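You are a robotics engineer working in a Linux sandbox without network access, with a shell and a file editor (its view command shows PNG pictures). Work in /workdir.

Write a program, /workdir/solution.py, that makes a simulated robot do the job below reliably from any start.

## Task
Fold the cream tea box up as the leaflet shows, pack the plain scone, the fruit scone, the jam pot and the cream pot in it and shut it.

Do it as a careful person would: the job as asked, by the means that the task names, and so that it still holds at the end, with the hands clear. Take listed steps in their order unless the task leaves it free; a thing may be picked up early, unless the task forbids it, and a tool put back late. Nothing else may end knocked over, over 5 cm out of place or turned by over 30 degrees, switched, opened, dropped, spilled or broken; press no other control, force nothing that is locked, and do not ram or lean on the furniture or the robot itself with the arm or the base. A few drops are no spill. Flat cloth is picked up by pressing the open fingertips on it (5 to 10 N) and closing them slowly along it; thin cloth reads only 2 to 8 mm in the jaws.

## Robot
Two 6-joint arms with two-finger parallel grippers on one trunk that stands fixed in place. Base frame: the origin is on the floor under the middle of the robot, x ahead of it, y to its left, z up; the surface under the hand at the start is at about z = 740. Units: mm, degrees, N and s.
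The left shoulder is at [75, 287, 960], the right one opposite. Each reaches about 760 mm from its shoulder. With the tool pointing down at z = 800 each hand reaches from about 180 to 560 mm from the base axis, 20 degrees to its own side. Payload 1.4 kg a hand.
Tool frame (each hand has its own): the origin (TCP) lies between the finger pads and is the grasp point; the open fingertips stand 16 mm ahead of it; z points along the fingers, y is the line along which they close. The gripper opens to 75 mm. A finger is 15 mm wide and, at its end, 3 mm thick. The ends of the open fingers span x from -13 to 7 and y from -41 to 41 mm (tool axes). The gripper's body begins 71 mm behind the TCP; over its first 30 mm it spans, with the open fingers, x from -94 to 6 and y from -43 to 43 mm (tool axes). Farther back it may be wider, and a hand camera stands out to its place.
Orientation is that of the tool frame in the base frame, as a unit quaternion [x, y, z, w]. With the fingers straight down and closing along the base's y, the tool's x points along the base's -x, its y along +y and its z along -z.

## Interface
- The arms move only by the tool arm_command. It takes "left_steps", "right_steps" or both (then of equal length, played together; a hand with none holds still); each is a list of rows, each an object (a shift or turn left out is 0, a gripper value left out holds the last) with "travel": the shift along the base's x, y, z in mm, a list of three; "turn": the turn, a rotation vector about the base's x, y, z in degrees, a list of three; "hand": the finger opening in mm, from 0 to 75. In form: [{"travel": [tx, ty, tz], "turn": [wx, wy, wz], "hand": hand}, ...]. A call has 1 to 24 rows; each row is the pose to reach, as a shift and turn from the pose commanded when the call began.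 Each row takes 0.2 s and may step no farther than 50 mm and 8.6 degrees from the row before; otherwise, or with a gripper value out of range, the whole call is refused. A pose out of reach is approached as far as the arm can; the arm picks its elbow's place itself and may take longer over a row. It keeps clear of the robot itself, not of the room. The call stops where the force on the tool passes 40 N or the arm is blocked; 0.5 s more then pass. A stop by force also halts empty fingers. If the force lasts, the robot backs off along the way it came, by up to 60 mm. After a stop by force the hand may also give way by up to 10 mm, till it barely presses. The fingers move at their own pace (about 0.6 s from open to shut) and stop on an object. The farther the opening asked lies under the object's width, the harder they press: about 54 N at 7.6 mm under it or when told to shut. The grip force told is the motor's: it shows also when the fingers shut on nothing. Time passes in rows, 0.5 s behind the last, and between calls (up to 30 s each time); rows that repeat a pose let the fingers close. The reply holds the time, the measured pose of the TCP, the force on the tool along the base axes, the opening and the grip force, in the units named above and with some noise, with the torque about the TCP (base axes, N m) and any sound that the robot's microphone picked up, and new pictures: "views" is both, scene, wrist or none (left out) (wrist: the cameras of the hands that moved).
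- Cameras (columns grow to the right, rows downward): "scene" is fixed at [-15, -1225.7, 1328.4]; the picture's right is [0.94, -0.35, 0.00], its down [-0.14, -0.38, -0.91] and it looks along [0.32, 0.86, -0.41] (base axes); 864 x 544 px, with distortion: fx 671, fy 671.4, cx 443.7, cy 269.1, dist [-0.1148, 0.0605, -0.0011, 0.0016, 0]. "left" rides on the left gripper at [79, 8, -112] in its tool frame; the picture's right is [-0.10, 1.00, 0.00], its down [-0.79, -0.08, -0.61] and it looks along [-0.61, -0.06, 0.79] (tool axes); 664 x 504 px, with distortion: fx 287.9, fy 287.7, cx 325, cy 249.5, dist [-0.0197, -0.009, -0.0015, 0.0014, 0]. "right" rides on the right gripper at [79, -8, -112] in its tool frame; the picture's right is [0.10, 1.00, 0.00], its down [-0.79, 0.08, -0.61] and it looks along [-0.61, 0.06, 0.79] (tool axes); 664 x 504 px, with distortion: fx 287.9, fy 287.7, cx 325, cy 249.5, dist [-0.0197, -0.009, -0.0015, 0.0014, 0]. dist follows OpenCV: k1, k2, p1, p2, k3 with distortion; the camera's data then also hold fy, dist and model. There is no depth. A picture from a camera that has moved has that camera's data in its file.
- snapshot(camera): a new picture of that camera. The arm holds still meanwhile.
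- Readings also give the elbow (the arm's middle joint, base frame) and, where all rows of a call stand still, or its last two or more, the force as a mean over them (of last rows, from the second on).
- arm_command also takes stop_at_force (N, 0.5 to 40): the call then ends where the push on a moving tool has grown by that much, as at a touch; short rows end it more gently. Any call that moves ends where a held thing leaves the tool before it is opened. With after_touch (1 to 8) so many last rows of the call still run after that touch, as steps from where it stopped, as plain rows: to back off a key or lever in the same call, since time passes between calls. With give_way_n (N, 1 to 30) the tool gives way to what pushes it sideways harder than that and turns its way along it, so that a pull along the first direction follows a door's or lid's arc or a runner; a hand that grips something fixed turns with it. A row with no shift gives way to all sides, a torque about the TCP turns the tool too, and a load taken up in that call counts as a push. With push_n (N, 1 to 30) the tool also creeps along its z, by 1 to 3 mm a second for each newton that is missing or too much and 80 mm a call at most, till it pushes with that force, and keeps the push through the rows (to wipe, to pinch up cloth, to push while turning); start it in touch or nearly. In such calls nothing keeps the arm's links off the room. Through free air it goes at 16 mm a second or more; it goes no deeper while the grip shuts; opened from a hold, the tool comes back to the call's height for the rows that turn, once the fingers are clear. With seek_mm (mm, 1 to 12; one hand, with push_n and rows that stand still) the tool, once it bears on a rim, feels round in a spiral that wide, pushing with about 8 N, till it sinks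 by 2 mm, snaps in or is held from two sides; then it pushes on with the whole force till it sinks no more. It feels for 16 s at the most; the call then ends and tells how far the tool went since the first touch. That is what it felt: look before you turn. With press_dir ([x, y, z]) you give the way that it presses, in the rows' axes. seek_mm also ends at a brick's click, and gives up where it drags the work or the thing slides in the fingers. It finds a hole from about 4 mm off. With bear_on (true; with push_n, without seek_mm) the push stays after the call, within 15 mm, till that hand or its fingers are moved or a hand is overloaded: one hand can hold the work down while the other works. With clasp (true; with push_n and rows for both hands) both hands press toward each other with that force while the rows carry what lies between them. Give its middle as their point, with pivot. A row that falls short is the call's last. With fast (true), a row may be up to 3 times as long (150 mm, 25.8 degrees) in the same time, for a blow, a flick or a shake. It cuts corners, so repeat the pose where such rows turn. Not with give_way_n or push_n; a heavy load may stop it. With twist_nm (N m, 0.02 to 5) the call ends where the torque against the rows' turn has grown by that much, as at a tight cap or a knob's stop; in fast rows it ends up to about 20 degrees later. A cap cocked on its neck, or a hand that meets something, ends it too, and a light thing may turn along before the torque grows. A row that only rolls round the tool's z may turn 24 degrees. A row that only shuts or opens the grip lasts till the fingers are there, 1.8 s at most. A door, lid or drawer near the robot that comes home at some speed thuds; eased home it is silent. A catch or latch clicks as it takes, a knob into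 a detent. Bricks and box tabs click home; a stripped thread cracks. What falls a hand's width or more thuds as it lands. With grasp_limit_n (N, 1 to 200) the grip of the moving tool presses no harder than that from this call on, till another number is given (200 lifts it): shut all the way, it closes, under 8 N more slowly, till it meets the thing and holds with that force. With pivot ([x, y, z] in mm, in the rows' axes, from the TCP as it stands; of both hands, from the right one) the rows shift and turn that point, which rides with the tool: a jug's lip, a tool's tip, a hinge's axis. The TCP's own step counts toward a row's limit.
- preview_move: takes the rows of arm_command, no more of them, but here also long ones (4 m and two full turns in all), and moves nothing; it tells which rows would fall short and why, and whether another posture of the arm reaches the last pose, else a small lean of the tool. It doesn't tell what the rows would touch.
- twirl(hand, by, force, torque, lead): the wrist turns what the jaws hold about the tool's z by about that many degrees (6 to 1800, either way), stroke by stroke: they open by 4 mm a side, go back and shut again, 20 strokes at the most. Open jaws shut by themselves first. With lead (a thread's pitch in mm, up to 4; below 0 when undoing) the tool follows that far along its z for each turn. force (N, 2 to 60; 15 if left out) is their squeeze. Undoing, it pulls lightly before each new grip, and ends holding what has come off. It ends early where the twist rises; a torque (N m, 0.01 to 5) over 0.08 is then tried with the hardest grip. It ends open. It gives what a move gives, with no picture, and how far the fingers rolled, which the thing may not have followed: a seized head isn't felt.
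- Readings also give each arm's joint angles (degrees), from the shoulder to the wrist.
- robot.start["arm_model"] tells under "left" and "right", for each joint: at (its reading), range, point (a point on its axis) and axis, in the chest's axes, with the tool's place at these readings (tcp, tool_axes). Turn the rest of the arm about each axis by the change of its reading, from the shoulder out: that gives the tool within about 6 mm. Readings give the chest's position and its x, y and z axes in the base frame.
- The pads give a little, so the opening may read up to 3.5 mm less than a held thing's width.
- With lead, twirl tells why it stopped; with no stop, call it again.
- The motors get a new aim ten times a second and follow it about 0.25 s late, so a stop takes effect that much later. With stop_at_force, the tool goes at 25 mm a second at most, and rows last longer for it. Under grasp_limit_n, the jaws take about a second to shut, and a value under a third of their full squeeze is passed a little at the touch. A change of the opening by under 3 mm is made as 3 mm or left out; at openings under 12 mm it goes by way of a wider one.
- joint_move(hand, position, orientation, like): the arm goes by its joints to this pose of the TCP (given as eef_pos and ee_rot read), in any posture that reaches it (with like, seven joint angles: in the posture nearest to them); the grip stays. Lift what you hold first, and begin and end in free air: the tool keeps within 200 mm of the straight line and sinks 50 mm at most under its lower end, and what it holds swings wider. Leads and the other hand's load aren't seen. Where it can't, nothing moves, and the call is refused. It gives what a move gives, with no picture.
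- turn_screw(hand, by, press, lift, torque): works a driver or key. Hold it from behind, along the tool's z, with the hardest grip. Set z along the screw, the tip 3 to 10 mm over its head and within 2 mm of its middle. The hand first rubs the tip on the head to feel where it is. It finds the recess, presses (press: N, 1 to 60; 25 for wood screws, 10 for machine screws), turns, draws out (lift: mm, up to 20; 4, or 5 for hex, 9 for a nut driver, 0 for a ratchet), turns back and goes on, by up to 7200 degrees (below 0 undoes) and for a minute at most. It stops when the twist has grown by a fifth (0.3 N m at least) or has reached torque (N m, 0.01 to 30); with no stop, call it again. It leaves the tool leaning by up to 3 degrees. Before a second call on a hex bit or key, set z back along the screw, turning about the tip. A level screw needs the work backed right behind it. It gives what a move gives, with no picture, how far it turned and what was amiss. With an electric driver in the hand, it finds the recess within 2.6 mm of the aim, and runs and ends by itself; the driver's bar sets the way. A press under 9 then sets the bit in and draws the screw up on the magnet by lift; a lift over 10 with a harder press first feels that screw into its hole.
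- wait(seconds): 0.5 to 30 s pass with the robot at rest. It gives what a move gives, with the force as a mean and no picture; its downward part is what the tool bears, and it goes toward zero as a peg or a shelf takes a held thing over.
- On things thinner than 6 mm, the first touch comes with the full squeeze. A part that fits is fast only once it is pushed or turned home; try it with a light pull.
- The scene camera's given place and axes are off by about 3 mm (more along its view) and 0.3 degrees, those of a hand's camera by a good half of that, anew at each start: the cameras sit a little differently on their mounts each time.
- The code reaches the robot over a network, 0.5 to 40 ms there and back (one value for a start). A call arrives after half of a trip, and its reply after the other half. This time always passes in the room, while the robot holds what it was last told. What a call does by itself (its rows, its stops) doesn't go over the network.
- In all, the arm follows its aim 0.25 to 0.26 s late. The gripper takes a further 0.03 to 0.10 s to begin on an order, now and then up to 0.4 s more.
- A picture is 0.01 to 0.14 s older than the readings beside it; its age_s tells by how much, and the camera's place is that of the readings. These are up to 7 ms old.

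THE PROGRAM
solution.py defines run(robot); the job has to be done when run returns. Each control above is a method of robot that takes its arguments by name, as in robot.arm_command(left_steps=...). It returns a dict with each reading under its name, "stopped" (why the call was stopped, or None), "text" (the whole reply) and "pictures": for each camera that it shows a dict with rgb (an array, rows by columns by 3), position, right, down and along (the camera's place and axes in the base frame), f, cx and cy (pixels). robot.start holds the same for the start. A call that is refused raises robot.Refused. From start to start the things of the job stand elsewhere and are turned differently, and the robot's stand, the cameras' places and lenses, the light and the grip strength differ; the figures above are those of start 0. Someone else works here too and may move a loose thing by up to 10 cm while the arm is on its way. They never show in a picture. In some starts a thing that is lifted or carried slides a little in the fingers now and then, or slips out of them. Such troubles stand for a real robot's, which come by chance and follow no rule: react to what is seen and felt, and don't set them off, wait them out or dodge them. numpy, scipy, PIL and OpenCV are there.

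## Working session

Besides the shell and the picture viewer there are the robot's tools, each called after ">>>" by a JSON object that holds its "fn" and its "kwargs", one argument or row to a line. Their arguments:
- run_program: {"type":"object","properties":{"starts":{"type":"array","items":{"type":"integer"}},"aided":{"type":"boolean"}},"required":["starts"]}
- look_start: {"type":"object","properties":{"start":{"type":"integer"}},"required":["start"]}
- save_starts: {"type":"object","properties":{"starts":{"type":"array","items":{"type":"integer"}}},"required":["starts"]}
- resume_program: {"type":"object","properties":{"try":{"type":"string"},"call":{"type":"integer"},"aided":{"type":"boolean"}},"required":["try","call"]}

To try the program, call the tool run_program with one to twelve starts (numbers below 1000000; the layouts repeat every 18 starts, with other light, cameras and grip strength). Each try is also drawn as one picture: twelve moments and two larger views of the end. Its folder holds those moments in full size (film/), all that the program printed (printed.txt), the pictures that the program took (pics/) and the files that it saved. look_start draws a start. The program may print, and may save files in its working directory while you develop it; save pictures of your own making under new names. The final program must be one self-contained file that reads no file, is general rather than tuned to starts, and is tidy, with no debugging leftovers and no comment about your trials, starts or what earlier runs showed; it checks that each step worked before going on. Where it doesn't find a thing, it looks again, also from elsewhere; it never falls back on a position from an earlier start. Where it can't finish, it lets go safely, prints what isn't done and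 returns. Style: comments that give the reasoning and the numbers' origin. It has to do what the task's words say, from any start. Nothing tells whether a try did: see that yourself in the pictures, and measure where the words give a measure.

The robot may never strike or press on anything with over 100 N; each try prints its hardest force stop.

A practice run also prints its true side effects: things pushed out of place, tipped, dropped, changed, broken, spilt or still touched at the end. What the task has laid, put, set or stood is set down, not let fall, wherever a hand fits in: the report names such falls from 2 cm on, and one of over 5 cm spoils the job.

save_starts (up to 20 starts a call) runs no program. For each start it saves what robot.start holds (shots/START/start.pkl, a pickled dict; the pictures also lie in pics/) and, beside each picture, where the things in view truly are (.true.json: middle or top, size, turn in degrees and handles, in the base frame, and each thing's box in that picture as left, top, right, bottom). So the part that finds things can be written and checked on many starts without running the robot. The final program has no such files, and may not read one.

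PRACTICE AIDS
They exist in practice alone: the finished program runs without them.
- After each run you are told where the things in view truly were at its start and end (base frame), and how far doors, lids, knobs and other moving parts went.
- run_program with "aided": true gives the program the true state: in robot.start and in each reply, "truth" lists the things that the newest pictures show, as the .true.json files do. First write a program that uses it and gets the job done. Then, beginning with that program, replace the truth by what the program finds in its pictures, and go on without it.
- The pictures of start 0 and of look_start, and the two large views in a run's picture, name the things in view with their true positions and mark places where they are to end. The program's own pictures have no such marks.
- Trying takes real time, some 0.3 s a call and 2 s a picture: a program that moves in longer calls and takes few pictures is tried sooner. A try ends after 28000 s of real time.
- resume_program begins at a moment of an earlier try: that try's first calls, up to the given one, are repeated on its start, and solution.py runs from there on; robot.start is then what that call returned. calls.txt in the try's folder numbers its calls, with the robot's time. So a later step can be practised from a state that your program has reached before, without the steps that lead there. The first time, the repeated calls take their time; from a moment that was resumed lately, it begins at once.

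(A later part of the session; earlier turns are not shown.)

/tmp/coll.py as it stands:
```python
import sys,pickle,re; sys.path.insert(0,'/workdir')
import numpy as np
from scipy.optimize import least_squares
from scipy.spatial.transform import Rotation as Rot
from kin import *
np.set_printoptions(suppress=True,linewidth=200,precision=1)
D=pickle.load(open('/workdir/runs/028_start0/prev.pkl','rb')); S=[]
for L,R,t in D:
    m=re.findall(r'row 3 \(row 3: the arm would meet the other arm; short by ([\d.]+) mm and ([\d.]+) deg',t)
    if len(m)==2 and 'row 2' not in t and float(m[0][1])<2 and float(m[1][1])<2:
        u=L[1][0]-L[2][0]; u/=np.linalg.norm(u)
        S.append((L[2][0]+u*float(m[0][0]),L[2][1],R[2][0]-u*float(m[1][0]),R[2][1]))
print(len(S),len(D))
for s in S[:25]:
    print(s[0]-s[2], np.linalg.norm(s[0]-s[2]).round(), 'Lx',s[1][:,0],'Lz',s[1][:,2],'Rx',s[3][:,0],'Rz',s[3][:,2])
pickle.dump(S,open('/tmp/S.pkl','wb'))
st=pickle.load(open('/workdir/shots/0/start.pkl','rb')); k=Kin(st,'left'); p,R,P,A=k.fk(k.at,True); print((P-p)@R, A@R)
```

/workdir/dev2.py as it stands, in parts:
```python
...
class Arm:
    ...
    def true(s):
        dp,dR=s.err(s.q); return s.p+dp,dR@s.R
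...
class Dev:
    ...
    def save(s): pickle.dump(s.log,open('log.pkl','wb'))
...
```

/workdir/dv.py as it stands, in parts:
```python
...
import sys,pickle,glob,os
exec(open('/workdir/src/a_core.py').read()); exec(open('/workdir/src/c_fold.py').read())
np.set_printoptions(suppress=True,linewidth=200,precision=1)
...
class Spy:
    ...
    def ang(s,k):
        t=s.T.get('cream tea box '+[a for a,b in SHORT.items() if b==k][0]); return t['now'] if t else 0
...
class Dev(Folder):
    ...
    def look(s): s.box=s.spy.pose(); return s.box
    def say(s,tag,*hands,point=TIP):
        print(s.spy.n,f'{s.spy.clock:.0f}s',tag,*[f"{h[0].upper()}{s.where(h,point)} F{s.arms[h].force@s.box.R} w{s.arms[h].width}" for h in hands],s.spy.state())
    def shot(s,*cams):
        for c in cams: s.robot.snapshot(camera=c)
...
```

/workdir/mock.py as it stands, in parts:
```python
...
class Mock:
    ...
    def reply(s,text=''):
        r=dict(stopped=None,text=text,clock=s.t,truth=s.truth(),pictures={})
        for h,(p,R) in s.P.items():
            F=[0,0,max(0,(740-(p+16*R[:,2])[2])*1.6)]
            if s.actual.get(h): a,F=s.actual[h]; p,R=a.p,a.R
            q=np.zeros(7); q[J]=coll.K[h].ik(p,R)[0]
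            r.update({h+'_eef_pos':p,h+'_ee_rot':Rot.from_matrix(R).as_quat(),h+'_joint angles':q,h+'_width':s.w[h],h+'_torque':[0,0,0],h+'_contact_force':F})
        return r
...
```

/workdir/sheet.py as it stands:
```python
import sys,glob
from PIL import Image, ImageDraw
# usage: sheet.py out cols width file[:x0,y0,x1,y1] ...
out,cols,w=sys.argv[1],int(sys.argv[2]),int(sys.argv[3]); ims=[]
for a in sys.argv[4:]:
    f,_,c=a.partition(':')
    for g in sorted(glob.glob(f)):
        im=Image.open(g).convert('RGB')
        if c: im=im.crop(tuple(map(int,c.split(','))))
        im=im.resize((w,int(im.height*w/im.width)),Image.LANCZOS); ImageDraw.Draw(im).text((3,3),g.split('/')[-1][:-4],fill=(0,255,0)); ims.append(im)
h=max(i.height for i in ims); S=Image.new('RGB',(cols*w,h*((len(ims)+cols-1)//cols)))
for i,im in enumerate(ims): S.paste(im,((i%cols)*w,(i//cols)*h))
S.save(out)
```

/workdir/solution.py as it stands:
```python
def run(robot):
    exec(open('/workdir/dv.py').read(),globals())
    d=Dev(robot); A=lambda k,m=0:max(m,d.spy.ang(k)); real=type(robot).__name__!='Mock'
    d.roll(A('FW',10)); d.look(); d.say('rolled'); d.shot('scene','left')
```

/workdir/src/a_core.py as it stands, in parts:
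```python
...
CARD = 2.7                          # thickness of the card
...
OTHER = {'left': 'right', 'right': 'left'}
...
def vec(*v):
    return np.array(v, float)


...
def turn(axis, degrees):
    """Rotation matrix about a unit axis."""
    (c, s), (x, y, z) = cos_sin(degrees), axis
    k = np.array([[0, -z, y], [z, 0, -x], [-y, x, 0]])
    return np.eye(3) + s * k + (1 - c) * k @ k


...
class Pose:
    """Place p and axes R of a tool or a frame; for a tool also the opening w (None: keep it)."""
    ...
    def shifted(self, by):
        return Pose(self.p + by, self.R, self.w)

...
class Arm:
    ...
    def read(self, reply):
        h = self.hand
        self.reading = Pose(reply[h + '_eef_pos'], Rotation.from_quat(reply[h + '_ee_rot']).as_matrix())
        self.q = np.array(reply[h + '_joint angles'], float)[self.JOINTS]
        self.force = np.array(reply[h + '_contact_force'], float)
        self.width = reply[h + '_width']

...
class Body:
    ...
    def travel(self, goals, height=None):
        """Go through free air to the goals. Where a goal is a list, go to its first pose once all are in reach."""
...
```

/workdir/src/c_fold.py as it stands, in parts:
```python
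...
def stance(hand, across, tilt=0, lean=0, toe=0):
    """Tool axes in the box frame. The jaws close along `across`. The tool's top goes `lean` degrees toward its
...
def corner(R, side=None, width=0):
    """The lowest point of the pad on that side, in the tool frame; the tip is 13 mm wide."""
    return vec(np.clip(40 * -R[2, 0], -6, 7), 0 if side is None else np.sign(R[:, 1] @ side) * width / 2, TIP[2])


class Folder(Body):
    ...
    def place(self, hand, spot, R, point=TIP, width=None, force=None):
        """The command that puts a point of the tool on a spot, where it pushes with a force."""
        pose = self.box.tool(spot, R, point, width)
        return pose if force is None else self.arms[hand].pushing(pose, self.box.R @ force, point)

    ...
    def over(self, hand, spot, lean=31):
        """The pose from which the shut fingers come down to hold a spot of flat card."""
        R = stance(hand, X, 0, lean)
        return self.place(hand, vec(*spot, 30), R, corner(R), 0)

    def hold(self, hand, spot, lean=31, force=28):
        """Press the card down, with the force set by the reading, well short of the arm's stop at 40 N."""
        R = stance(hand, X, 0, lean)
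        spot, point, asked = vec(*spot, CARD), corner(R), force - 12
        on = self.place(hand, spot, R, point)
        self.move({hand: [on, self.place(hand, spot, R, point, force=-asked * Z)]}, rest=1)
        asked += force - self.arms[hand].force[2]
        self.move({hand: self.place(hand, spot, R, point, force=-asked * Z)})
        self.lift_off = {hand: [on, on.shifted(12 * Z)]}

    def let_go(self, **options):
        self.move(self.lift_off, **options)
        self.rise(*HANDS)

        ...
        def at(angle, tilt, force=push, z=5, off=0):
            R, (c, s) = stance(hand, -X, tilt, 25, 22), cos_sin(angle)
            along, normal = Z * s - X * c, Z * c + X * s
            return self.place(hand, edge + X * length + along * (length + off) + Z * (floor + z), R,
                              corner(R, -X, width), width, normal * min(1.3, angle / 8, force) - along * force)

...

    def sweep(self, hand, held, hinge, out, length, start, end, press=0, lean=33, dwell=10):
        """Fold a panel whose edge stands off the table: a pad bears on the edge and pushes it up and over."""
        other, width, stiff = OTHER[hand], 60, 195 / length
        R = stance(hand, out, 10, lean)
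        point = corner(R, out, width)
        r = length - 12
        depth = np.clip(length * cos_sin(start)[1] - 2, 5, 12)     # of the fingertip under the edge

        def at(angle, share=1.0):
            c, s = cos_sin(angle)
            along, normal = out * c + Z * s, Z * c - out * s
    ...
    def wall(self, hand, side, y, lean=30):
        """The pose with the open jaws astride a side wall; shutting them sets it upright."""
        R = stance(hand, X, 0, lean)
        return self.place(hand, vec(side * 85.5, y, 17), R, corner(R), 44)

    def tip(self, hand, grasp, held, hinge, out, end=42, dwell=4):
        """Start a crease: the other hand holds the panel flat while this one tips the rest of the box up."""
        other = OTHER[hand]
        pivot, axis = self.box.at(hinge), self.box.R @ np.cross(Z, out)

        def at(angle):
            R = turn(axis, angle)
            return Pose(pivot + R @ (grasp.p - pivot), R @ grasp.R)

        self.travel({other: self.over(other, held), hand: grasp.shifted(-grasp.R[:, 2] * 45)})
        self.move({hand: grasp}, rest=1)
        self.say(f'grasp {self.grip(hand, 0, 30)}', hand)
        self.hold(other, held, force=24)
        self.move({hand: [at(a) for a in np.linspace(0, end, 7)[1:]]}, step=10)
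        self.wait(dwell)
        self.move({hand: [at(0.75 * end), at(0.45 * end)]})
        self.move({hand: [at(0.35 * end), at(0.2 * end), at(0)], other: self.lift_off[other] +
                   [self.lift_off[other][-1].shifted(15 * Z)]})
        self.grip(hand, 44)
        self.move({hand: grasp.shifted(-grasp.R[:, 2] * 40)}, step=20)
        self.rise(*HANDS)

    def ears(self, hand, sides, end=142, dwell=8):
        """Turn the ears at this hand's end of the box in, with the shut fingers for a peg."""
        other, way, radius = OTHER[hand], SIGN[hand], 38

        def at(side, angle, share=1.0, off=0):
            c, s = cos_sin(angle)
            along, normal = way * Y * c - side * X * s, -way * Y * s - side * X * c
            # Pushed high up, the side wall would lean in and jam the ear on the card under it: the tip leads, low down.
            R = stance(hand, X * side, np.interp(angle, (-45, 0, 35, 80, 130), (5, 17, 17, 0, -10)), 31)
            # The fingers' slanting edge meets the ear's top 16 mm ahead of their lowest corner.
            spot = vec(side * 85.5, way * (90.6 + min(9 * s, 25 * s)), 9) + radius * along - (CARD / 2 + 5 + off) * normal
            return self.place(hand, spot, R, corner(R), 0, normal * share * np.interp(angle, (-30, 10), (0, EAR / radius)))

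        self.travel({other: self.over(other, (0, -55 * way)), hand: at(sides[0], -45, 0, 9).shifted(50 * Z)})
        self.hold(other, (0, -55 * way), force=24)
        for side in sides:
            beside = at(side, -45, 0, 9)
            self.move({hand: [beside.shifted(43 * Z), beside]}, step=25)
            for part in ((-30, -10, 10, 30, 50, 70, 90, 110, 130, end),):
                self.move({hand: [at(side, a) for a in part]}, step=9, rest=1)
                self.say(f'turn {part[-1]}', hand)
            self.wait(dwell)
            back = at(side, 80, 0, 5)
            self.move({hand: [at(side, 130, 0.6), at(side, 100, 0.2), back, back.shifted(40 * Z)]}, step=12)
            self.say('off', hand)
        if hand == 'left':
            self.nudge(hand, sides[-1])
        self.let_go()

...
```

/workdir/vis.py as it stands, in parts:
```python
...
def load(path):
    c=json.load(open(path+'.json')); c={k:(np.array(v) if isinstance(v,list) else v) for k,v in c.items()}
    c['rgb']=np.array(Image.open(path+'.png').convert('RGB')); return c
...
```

```bash
cd /workdir; python3 -c "
import json
d=json.load(open('shots/0/pics/000_scene.true.json'))
for t in (d if isinstance(d,list) else d.get('things',d)): print(t)
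" | cut -c1-420; cat mock.py; cat vis.py
```

```text
{'name': 'cream tea box', 'centre': [443.0, 8.0, 741.0], 'size': [168.0, 178.0, 3.0], 'yaw': 176.0, 'tilt': 0, 'foot_top_z': [740.0, 743.0], 'box': [397, 248, 496, 290]}
{'name': 'plain scone', 'centre': [447.0, 347.0, 760.0], 'size': [50.0, 49.0, 30.0], 'yaw': 157.0, 'tilt': 0, 'foot_top_z': [745.0, 775.0], 'box': [391, 203, 411, 218]}
{'name': 'cream tea box inside', 'top': [442.0, 6.0, 743.0], 'size': [141.0, 141.0], 'yaw': 176.0}
{'name': 'fruit scone', 'centre': [530.0, 312.0, 760.0], 'size': [50.0, 49.0, 30.0], 'yaw': -163.0, 'tilt': 0, 'foot_top_z': [745.0, 775.0], 'box': [426, 203, 446, 219]}
{'name': 'jam pot', 'centre': [465.0, -460.0, 760.0], 'size': [40.0, 40.0, 30.0], 'yaw': 110.0, 'tilt': 0, 'foot_top_z': [745.0, 775.0], 'box': [549, 355, 576, 385]}
{'name': 'cream pot', 'centre': [380.0, -490.0, 759.0], 'size': [48.0, 48.0, 28.0], 'yaw': 110.0, 'tilt': 0, 'foot_top_z': [745.0, 773.0], 'box': [506, 376, 539, 409]}
{'name': 'cream tea box right back ear', 'centre': [330.0, -95.0, 741.0], 'handles': [[333.0, -114.0, 741.0]], 'moves': 'turns', 'axis': [-1.0, 0.06, 0.0], 'pivot': [331.0, -71.0, 741.0], 'now': 0.0, 'shut_open': [90.0, 0.0], 'box': [397, 288, 422, 302]}
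{'name': 'cream tea box right lid wing', 'centre': [333.0, -205.0, 741.0], 'handles': [[322.0, -214.0, 741.0]], 'moves': 'turns', 'axis': [0.06, 1.0, 0.0], 'pivot': [350.0, -203.0, 741.0], 'now': 0.0, 'shut_open': [90.0, 0.0], 'box': [413, 300, 449, 340]}
{'name': 'cream tea box right front ear', 'centre': [344.0, 127.0, 741.0], 'handles': [[350.0, 148.0, 741.0]], 'moves': 'turns', 'axis': [1.0, -0.06, 0.0], 'pivot': [342.0, 100.0, 741.0], 'now': -0.0, 'shut_open': [90.0, 0.0], 'box': [376, 247, 396, 258]}
{'name': 'cream tea box right side', 'centre': [337.0, 15.0, 741.0], 'moves': 'turns', 'axis': [0.06, 1.0, 0.0], 'pivot': [359.0, 13.0, 741.0], 'now': 0.0, 'shut_open': [90.0, 0.0], 'box': [379, 256, 417, 292]}
{'name': 'cream tea box lid', 'centre': [429.0, -208.0, 741.0], 'moves': 'turns', 'axis': [-1.0, 0.06, 0.0], 'pivot': [434.0, -124.0, 741.0], 'now': 0.0, 'shut_open': [90.0, 0.0], 'box': [424, 288, 536, 342]}
{'name': 'cream tea box back wall', 'centre': [436.0, -103.0, 741.0], 'moves': 'turns', 'axis': [-1.0, 0.06, 0.0], 'pivot': [437.0, -81.0, 741.0], 'now': -0.0, 'shut_open': [90.0, 0.0], 'box': [417, 280, 504, 300]}
{'name': 'cream tea box front wall', 'centre': [450.0, 118.0, 741.0], 'moves': 'turns', 'axis': [1.0, -0.06, 0.0], 'pivot': [448.0, 97.0, 741.0], 'now': -0.0, 'shut_open': [90.0, 0.0], 'box': [393, 241, 469, 256]}
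{'name': 'cream tea box wall top', 'centre': [451.0, 143.0, 741.0], 'moves': 'turns', 'axis': [1.0, -0.06, 0.0], 'pivot': [451.0, 140.0, 741.0], 'now': 0.0, 'shut_open': [90.0, 0.0], 'box': [394, 240, 462, 248]}
{'name': 'cream tea box lid flap', 'centre': [423.0, -309.0, 741.0], 'handles': [[422.0, -319.0, 741.0]], 'moves': 'turns', 'axis': [-1.0, 0.06, 0.0], 'pivot': [424.0, -292.0, 741.0], 'now': 0.0, 'shut_open': [90.0, 0.0], 'box': [453, 329, 535, 350]}
{'name': 'cream tea box inner wall', 'centre': [453.0, 168.0, 741.0], 'handles': [[453.0, 181.0, 741.0]], 'moves': 'turns', 'axis': [1.0, -0.06, 0.0], 'pivot': [451.0, 147.0, 741.0], 'now': 0.0, 'shut_open': [90.0, 0.0], 'box': [391, 234, 461, 247]}
# kinematics-only stand-in for the robot: python3 mock.py [x y yaw]
import sys,pickle,json,runpy,numpy as np
sys.path.insert(0,'/workdir')
from scipy.spatial.transform import Rotation as Rot
import coll
from kin import J
class Refused(Exception): pass
class Mock:
    Refused=Refused
    def __init__(s,box,start=0):
        s.start=pickle.load(open(f'/workdir/shots/{start}/start.pkl','rb')); s.t=0; s.box=box; s.actual={}
        s.P={h:(np.array(s.start[h+'_eef_pos']),Rot.from_quat(s.start[h+'_ee_rot']).as_matrix()) for h in coll.K}; s.w={h:75 for h in coll.K}; s.start['truth']=s.truth(); s.worst=[99,99,99]
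    def truth(s): return [dict(name='cream tea box',centre=[s.box[0],s.box[1],741],yaw=s.box[2]+180,tilt=0)]
    def play(s,kw,real):
        H=[h for h in s.P if h+'_steps' in kw]; n=len(kw[H[0]+'_steps']); assert 1<=n<=24 and all(len(kw[h+'_steps'])==n for h in H)
        last=dict(s.P); worst=[99,99,99]; bad=''
        for i in range(n):
            g=dict(last)
            for h in H:
                r=kw[h+'_steps'][i]; g[h]=(s.P[h][0]+r.get('travel',0),Rot.from_rotvec(r.get('turn',[0,0,0]),degrees=True).as_matrix()@s.P[h][1])
                if real and 'hand' in r: s.w[h]=r['hand']; assert 0<=r['hand']<=75
                coll.W[h]=r.get('hand',s.w[h] if i==0 else coll.W[h])
            rv={h:Rot.from_matrix(g[h][1]@last[h][1].T).as_rotvec() for h in g}
            d=max(np.linalg.norm(g[h][0]-last[h][0]) for h in g); a=np.degrees(max(np.linalg.norm(v) for v in rv.values()))
            if real and (d>50 or a>8.6): raise Refused('step')
            m=int(max(d/25,a/12))+1
            for j in range(1,m+1):
                p={h:(last[h][0]+(g[h][0]-last[h][0])*j/m,Rot.from_rotvec(rv[h]*j/m).as_matrix()@last[h][1]) for h in g}
                v=[coll.apart(p['left'],p['right']),min(coll.trunk(h,*p[h]) for h in H)+5,min(coll.margin(h,*p[h]) for h in H)]
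                worst=np.minimum(worst,v)
                if not bad and min(v)<0: bad=f"row {i+1} apart/trunk/margin {np.round(v)} at "+' '.join(f'{h}{p[h][0].round()}' for h in p)
            last=g
        if real: s.P=last; s.t+=n*.2+.5; s.worst=np.minimum(s.worst,worst)
        return bad
    def reply(s,text=''):
        r=dict(stopped=None,text=text,clock=s.t,truth=s.truth(),pictures={})
        for h,(p,R) in s.P.items():
            F=[0,0,max(0,(740-(p+16*R[:,2])[2])*1.6)]
            if s.actual.get(h): a,F=s.actual[h]; p,R=a.p,a.R
            q=np.zeros(7); q[J]=coll.K[h].ik(p,R)[0]
            r.update({h+'_eef_pos':p,h+'_ee_rot':Rot.from_matrix(R).as_quat(),h+'_joint angles':q,h+'_width':s.w[h],h+'_torque':[0,0,0],h+'_contact_force':F})
        return r
    def arm_command(s,**kw): b=s.play(kw,True); return s.reply(b and 'MOCK '+b)
    def preview_move(s,**kw): b=s.play(kw,False); return dict(text=b and 'would fall short '+b,stopped=None)
    def wait(s,seconds): s.t+=seconds; return s.reply()
    def snapshot(s,camera): return s.reply()
if __name__=='__main__':
    m=Mock([float(x) for x in sys.argv[1:4]] or (443,8,-3.4)); runpy.run_path('solution.py')['run'](m); print('worst',np.round(m.worst),'time',m.t)
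import numpy as np, cv2, json
from PIL import Image
from scipy.spatial.transform import Rotation as Rot
def load(path):
    c=json.load(open(path+'.json')); c={k:(np.array(v) if isinstance(v,list) else v) for k,v in c.items()}
    c['rgb']=np.array(Image.open(path+'.png').convert('RGB')); return c
def camR(c):
    M=np.array([c['right'],c['down'],c['along']]).T
    u,_,v=np.linalg.svd(M); return u@v
def projc(c,Q):
    x=Q[...,0]/Q[...,2]; y=Q[...,1]/Q[...,2]; k1,k2,p1,p2,k3=c['dist']; r2=x*x+y*y
    f=1+k1*r2+k2*r2*r2+k3*r2**3
    xd=x*f+2*p1*x*y+p2*(r2+2*x*x); yd=y*f+p1*(r2+2*y*y)+2*p2*x*y
    return np.stack([c['f']*xd+c['cx'],c['fy']*yd+c['cy']],-1)
def proj(c,P,R=None,t=None):
    R=camR(c) if R is None else R; t=c['position'] if t is None else t
    return projc(c,(np.asarray(P,float)-t)@R)
def rect(c,centre,yaw,xr=(-140,140),yr=(-350,200),res=3,z=742.7,R=None,t=None):
    X,Y=np.meshgrid(np.arange(xr[1],xr[0],-1/res),np.arange(yr[1],yr[0],-1/res),indexing='ij')
    a=np.radians(yaw)
    P=np.stack([centre[0]+X*np.cos(a)-Y*np.sin(a),centre[1]+X*np.sin(a)+Y*np.cos(a),z+0*X],-1)
    uv=proj(c,P,R,t).astype(np.float32)
    return cv2.remap(c['rgb'],uv[...,0],uv[...,1],cv2.INTER_CUBIC)

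from scipy.optimize import least_squares
HALF=[(0,178.4),(29,178.4),(29,181.2),(63,181.2),(63,178.4),(78,178.4),(81.5,138.7),(81.5,132),(85.2,132),(85.2,89),(86,86),(86.4,139.8),(116,139.8),(125,122),(125,85.6),(127,85.6),(127,-85.6),(125,-85.6),(125,-118),(116,-135.6),(86.4,-135.6),(86,-86),(84,-89),(84,-132.2),(79.5,-132.2),(80,-136.5),(92,-143.5),(104,-158),(113,-177),(113,-282.5),(79.5,-295),(79.5,-300.2),(75,-300.2),(63,-334.3),(0,-334.3)]
def outline(half=None):
    half=HALF if half is None else half
    return np.array(half[1:-1]+[(-x,y) for x,y in half[-2:0:-1]],float)
def toworld(P,centre,yaw,z=742.7):
    a=np.radians(yaw); P=np.asarray(P,float)
    return np.stack([centre[0]+P[...,0]*np.cos(a)-P[...,1]*np.sin(a),centre[1]+P[...,0]*np.sin(a)+P[...,1]*np.cos(a),z+0*P[...,0]],-1)
def cardness(rgb):
    f=cv2.GaussianBlur(rgb.astype(np.float32),(0,0),0.7)
    return np.log(f[...,2]+8), (f[...,2]+3)/(f[...,0]+3), f
def samples(poly,step=4):
    P=[];N=[]
    for a,b in zip(poly,np.roll(poly,-1,0)):
        L=np.linalg.norm(b-a)
        if L<8: continue
        d=(b-a)/L; n=np.array([-d[1],d[0]])
        m=(a+b)/2
        if 83.5<=abs(m[0])<=86.5 and abs(d[0])<0.1: continue
        for s in np.arange(2.5,L-2,step): P.append(a+s*d); N.append(n)
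    return np.array(P),np.array(N)
def fitcam(c,centre,yaw,R=None,t=None,ranges=(40,25,15,8,5,3,3),half=None):
    R=camR(c) if R is None else R; t=np.array(c['position'] if t is None else t,float)
    R0=R.copy();t0=t.copy()
    P,N=samples(outline(half)); W=toworld(P,centre,yaw); W2=toworld(P+N,centre,yaw); D=toworld(P+np.c_[N[:,1],-N[:,0]],centre,yaw)
    lb,ratio,f=cardness(c['rgb']); H,Wd=lb.shape
    dark=cv2.dilate((f.max(2)<70).astype(np.uint8),np.ones((3,3)))
    dark=cv2.dilate(cv2.morphologyEx(dark,cv2.MORPH_OPEN,np.ones((9,9))),np.ones((7,7)))
    for rg in ranges:
        Q=(W-t)@R; uv=proj(c,W,R,t); tn=proj(c,D,R,t)-uv; n=np.c_[-tn[:,1],tn[:,0]]; n/=np.linalg.norm(n,axis=1)[:,None]
        n*=np.sign(((proj(c,W2,R,t)-uv)*n).sum(1))[:,None]
        ok=(Q[:,2]>20)&(np.abs(Q[:,:2]/Q[:,2:]).max(1)<1.4)&(uv[:,0]>3)&(uv[:,0]<Wd-4)&(uv[:,1]>3)&(uv[:,1]<H-4)
        s=np.arange(-rg-1,rg+1.1,0.5); S=(uv[:,None]+s[None,:,None]*n[:,None]).astype(np.float32)
        S[~ok]=0
        g=lambda im: cv2.remap(im.astype(np.float32),S[...,0],S[...,1],cv2.INTER_LINEAR,borderMode=cv2.BORDER_REPLICATE)
        b=g(f[...,2]); dk=g(dark); rt=g(ratio)
        G=(b[:,:-4]-b[:,4:])/(b[:,:-4]+20)*(dk[:,2:-2]<0.1)*(rt[:,:-4]>0.6)
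        G2=(b[:,:-4]-b[:,4:])*(G>0.1)
        k=G2.argmax(1); i=np.arange(len(k)); ok&=(G[i,k]>0.12)&(k>0)&(k<G.shape[1]-1)
        kk=np.clip(k,1,G.shape[1]-2); a0,a1,a2=G2[i,kk-1],G2[i,kk],G2[i,kk+1]
        off=s[2:-2][kk]+0.5*np.clip(0.5*(a0-a2)/(a0-2*a1+a2-1e-6),-1,1)
        tgt=uv+off[:,None]*n
        def res(x):
            RR=Rot.from_rotvec(x[:3]/300).as_matrix()@R
            e=((proj(c,W[ok],RR,t+x[3:])-tgt[ok])*n[ok]).sum(1)
            pr=np.r_[np.degrees(Rot.from_matrix(RR@R0.T).as_rotvec())/5,(t+x[3:]-t0)/12]*min(rg/6,3)*0.5
            return np.r_[e,pr]
        o=least_squares(res,np.zeros(6),loss='cauchy',f_scale=max(rg/6,0.5))
        R=Rot.from_rotvec(o.x[:3]/300).as_matrix()@R; t=t+o.x[3:]
    e=o.fun[:-6]
    fitcam.last=(W[ok],tgt[ok],n[ok],e)
    return R,t,(np.abs(e)<1).sum(),len(e),np.median(np.abs(e))
```

```bash
cd /workdir; python3 - <<'E'
from PIL import Image
import glob
a=Image.open('runs/060_start0/pics/155_scene.png'); b=Image.open('runs/060_start0/pics/156_left.png')
W=Image.new('RGB',(864+664,544)); W.paste(a,(0,0)); W.paste(b,(864,0)); W.save('/tmp/a.png')
E
ls runs/002_start0/pics runs/003_start0/ runs/003_start0/*/ | head -80
```

```text
runs/002_start0/pics:
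000_left.json
000_left.png
000_right.json
000_right.png
000_scene.json
000_scene.png
001_left.json
001_left.png
001_right.json
001_right.png
001_scene.json
001_scene.png
002_left.json
002_left.png
003_left.json
003_left.png
004_left.json
004_left.png
005_left.json
005_left.png
007_left.json
007_left.png
008_left.json
008_left.png
009_left.json
009_left.png
009_right.json
009_right.png
009_scene.json
009_scene.png
010_right.json
010_right.png
010_scene.json
010_scene.png

runs/003_start0/:
calls.txt
film
film.png
log.pkl
pics
printed.txt
solution.py

runs/003_start0/film/:
00_0s.png
01_10s.png
02_20s.png
03_34s.png
04_44s.png
05_50s.png
06_65s.png
07_74s.png
08_86s.png
09_96s.png
10_108s.png
11_116s.png

runs/003_start0/pics/:
000_left.json
000_left.png
000_right.json
000_right.png
000_scene.json
000_scene.png
002_left.json
002_left.png
002_scene.json
002_scene.png
003_left.json
003_left.png
004_left.json
004_left.png
006_left.json
006_left.png
006_scene.json
006_scene.png
007_left.json
007_left.png
```

View /tmp/a.png

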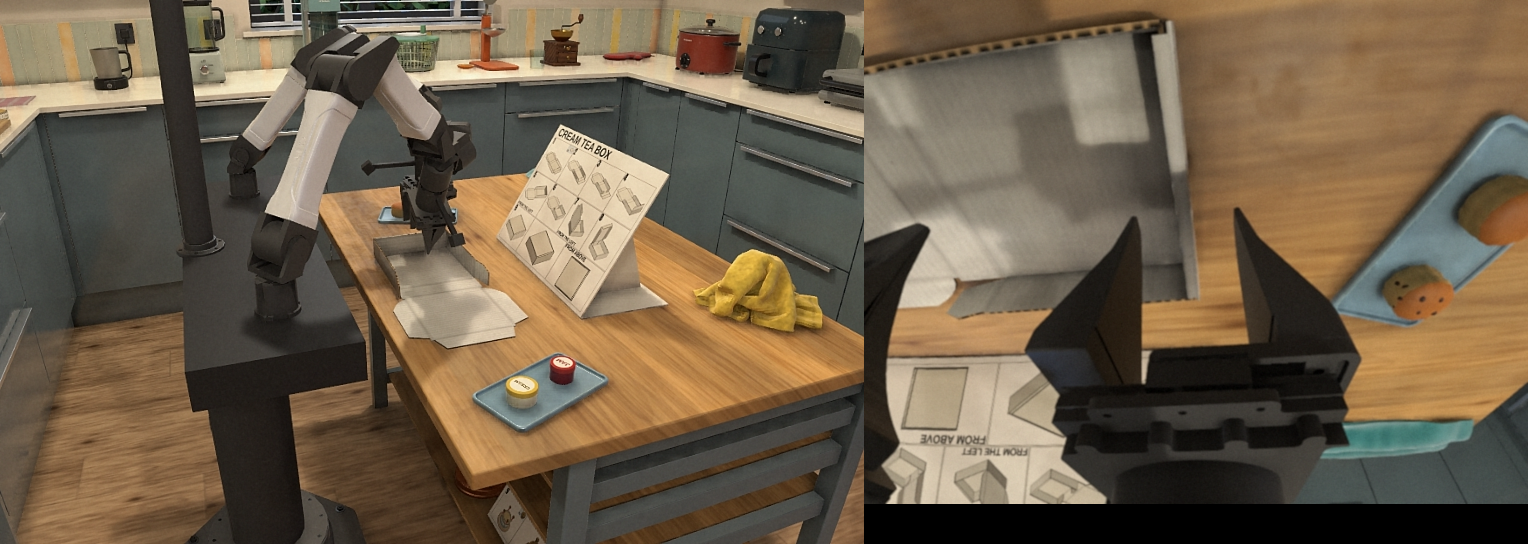

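```bash
cd /workdir; python3 sheet.py /tmp/a.png 4 400 'runs/002_start0/pics/00[2-9]_left.png' 'runs/002_start0/pics/0[01][09]_right.png'
```

```text
(no output)
```

View /tmp/a.png

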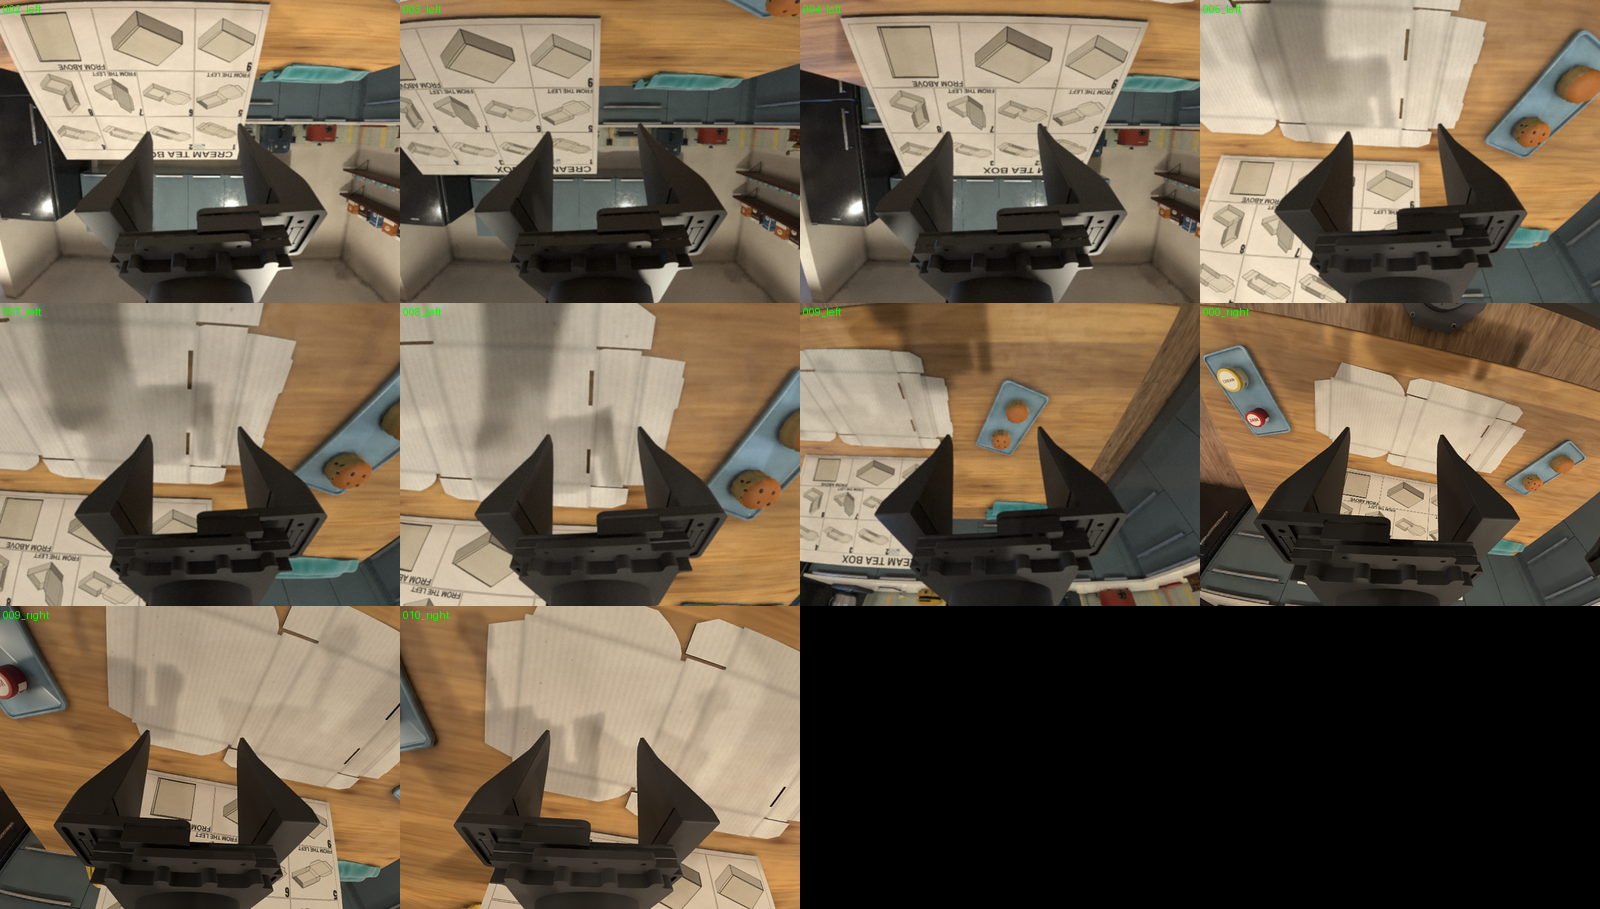

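```bash
cd /workdir; python3 - <<'E'
from PIL import Image
a=Image.open('runs/002_start0/pics/002_left.png').crop((10,0,460,280)).rotate(180).resize((1575,980),Image.LANCZOS); a.save('/tmp/a.png')
E
```

```text
(no output)
```

View /tmp/a.png

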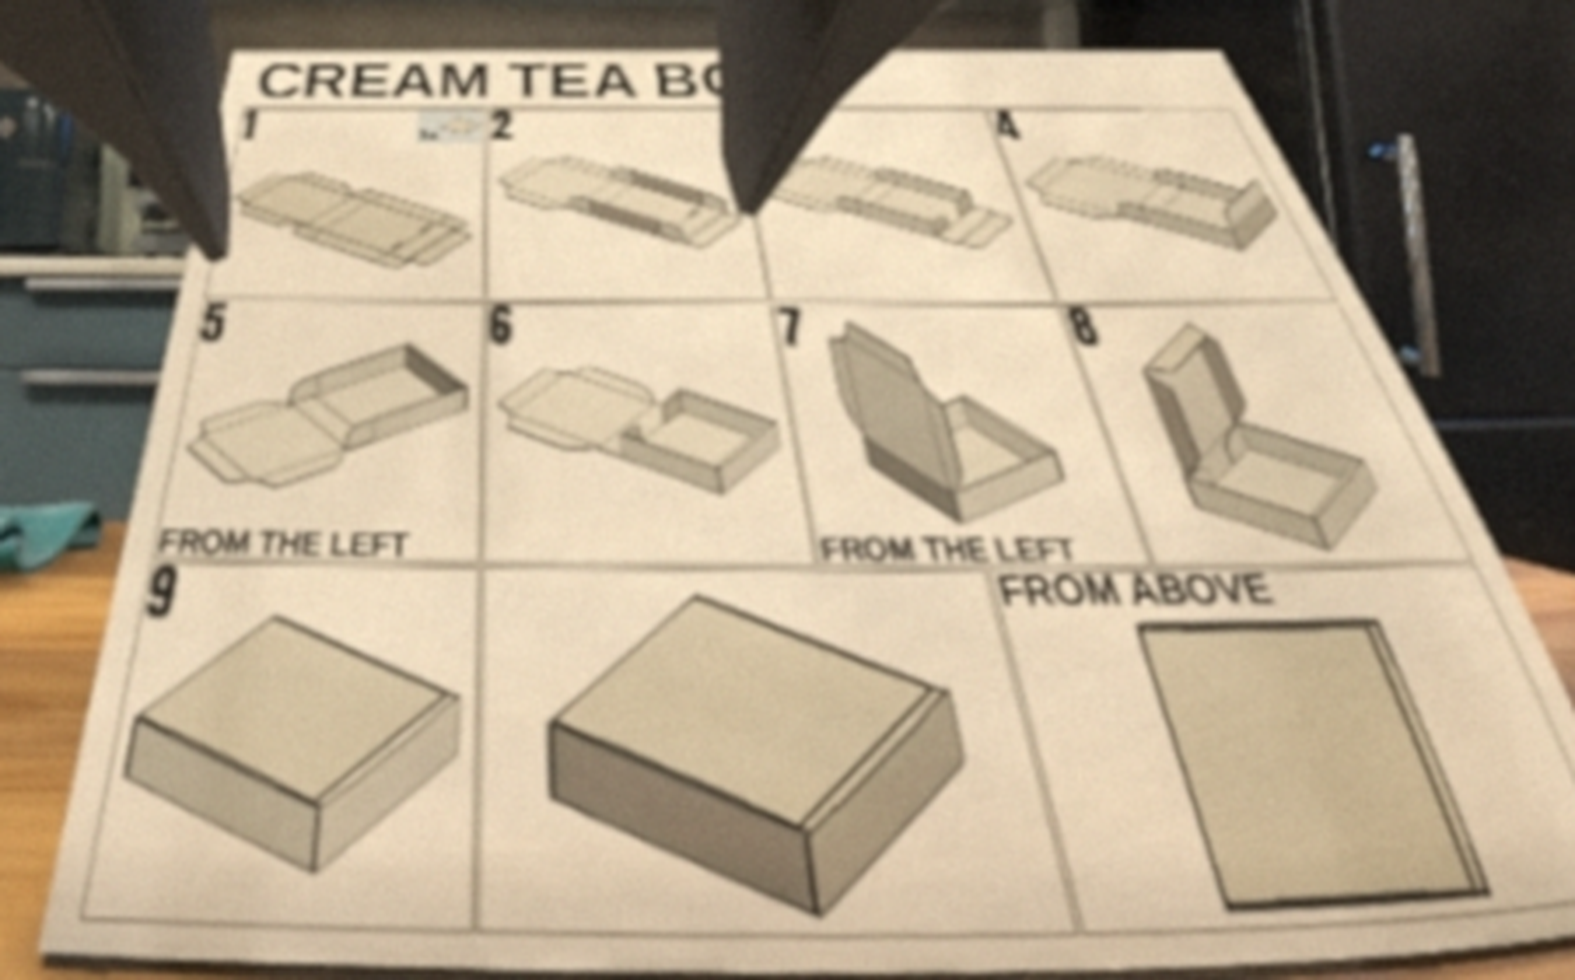

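```bash
cd /workdir; python3 - <<'E'
import re
s=open('src/c_fold.py').read()
s=s.replace('''        R = stance(hand, X, 0, lean)
        return self.place(hand, vec(*spot, 30), R, corner(R), 0)
''','''        R = stance(hand, X, 0, lean)
        return self.place(hand, vec(*spot, CARD)[:3] + 27 * Z, R, corner(R), 0)
''')
s=s.replace("spot, point, asked = vec(*spot, CARD), corner(R), force - 12","spot, point, asked = vec(*spot, CARD)[:3], corner(R), force - 12")
s=s.replace("def sweep(self, hand, held, hinge, out, length, start, end, press=0, lean=33, dwell=10):","def sweep(self, hand, held, hinge, out, length, start, end, press=0, lean=33, dwell=10, width=60):")
s=s.replace("other, width, stiff = OTHER[hand], 60, 195 / length","other, stiff = OTHER[hand], 195 / length")
s=s.replace('''        self.travel({other: self.over(other, (0, -55 * way)), hand: at(sides[0], -45, 0, 9).shifted(50 * Z)})
        self.hold(other, (0, -55 * way), force=24)
''','''        held, lean = ((0, -55), 31) if hand == 'left' else ((0, 84.5, 45.7), 0)
        self.travel({other: self.over(other, held, lean), hand: at(sides[0], -45, 0, 9).shifted(50 * Z)})
        self.hold(other, held, lean, 24)
        self.say('holding', other)
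''')
open('src/c_fold.py','w').write(s)
E
cat > solution.py <<'E'
def run(robot):
    exec(open('/workdir/dv.py').read(),globals())
    d=Dev(robot); A=lambda k,m=0:max(m,d.spy.ang(k)); real=type(robot).__name__!='Mock'
    d.ears('right',(1,-1),end=146); d.look(); d.say('ears'); print(d.reply['text'])
    d.tip('left',d.wall('left',1,-30),(-98,-230),vec(-84,0,CARD/2),-X,44); d.look(); d.say('tipped RW')
    d.sweep('right',(20,-162),vec(-79.5,-268,CARD/2),-X,33.5,A('RW',12),150); d.look(); d.say('RW')
    d.tip('left',d.wall('left',-1,-30),(98,-230),vec(84,0,CARD/2),X,44); d.look(); d.say('tipped LW')
    d.sweep('right',(-20,-162),vec(79.5,-268,CARD/2),X,33.5,A('LW',12),150); d.look(); d.say('LW')
    d.tip('left',d.wall('left',-1,-55),(0,-318),vec(0,-300.2,CARD/2),-Y,38); d.look(); d.say('tipped FL')
    d.shot('scene')
E
python3 mock.py 398 25 -0.6 | grep -v '^[0-9]'
```

```text
   ! 6 arm_command ['MOCK row 21 apart/trunk/margin [ -7. 206.  63.] at left[393. 106. 783.] right[448. -56. 776.]']
   ! 7 arm_command ['MOCK row 1 apart/trunk/margin [ -3. 206.  65.] at left[393. 106. 783.] right[459. -40. 777.]']
   ! 9 arm_command ['MOCK row 1 apart/trunk/margin [ -9. 204.  64.] at left[393. 106. 783.] right[453. -46. 775.]']

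   ! 46 arm_command ['MOCK row 15 apart/trunk/margin [118. 218.  -1.] at left[369.  -3. 870.] right[ 466. -226.  740.]']
   ! 48 arm_command ['MOCK row 1 apart/trunk/margin [117. 228.  -2.] at left[379.  -4. 877.] right[ 466. -226.  740.]']
   ! 69 arm_command ['MOCK row 15 apart/trunk/margin [ 86. 138. -11.] at left[319. -80. 902.] right[ 376. -310.  747.]']
   ! 71 arm_command ['MOCK row 1 apart/trunk/margin [ 81. 141. -29.] at left[320. -93. 915.] right[ 376. -310.  747.]']
worst [-12.  55. -43.] time 164.60000000000002
```

```bash
cd /workdir; python3 - <<'E'
s=open('src/c_fold.py').read()
s=s.replace('''        held, lean = ((0, -55), 31) if hand == 'left' else ((0, 84.5, 45.7), 0)
        self.travel({other: self.over(other, held, lean), hand: at(sides[0], -45, 0, 9).shifted(50 * Z)})
        self.hold(other, held, lean, 24)
        self.say('holding', other)
''','''        self.travel({other: self.over(other, (0, -50 * way)), hand: at(sides[0], -45, 0, 9).shifted(50 * Z)})
        self.hold(other, (0, -50 * way), force=24)
''')
s=s.replace("def tip(self, hand, grasp, held, hinge, out, end=42, dwell=4):","def tip(self, hand, grasp, held, hinge, out, end=42, dwell=4, follow=1):")
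s=s.replace('''            R = turn(axis, angle)
            return Pose(pivot + R @ (grasp.p - pivot), R @ grasp.R)''','''            return Pose(pivot + turn(axis, angle) @ (grasp.p - pivot), turn(axis, angle * follow) @ grasp.R)''')
open('src/c_fold.py','w').write(s)
E
cat > solution.py <<'E'
def run(robot):
    exec(open('/workdir/dv.py').read(),globals())
    d=Dev(robot); A=lambda k,m=0:max(m,d.spy.ang(k)); real=type(robot).__name__!='Mock'
    d.travel({'right':d.over('right',(0,-150)).shifted(40*Z),'left':d.over('left',(0,84.5,45.7),0)})
    d.hold('left',(0,84.5,45.7),0,24); d.say('pressed','left'); print([l for l in d.reply['text'].split('\n')][-4:]); d.let_go(); d.say('off')
    d.ears('right',(1,-1),end=146); d.look(); d.say('ears')
    d.tip('left',d.wall('left',1,15),(-98,-230),vec(-84,0,CARD/2),-X,43); d.look(); d.say('tipped RW')
    d.sweep('right',(20,-162),vec(-79.5,-268,CARD/2),-X,33.5,A('RW',12),150); d.look(); d.say('RW')
    d.tip('left',d.wall('left',-1,15),(98,-230),vec(84,0,CARD/2),X,43); d.look(); d.say('tipped LW')
    d.sweep('right',(-20,-162),vec(79.5,-268,CARD/2),X,33.5,A('LW',12),150); d.look(); d.say('LW')
    d.tip('left',d.wall('left',1,-50),(0,-318),vec(0,-300.2,CARD/2),-Y,36,follow=0.5); d.look(); d.say('tipped FL')
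    d.shot('scene')
    d.sweep('right',(0,-175),vec(0,-300.2,CARD/2),-Y,34,A('FL',12),120,lean=5,width=34); d.look(); d.say('FL')
    d.shot('scene')
E
python3 mock.py 398 25 -0.6 | grep -v '^[0-9]'
```

```text
['']
   ! 52 arm_command ['MOCK row 16 apart/trunk/margin [156. 221.  -4.] at left[372.  42. 873.] right[ 466. -226.  740.]']
   ! 54 arm_command ['MOCK row 1 apart/trunk/margin [156. 225.  -8.] at left[375.  42. 875.] right[ 466. -226.  740.]']
   ! 75 arm_command ['MOCK row 9 apart/trunk/margin [148. 244.  -8.] at left[490. -49. 853.] right[ 376. -310.  747.]']
   ! 77 arm_command ['MOCK row 1 apart/trunk/margin [138. 238. -64.] at left[490. -87. 911.] right[ 376. -310.  747.]']
worst [ 12.  55. -65.] time 199.70000000000002
```

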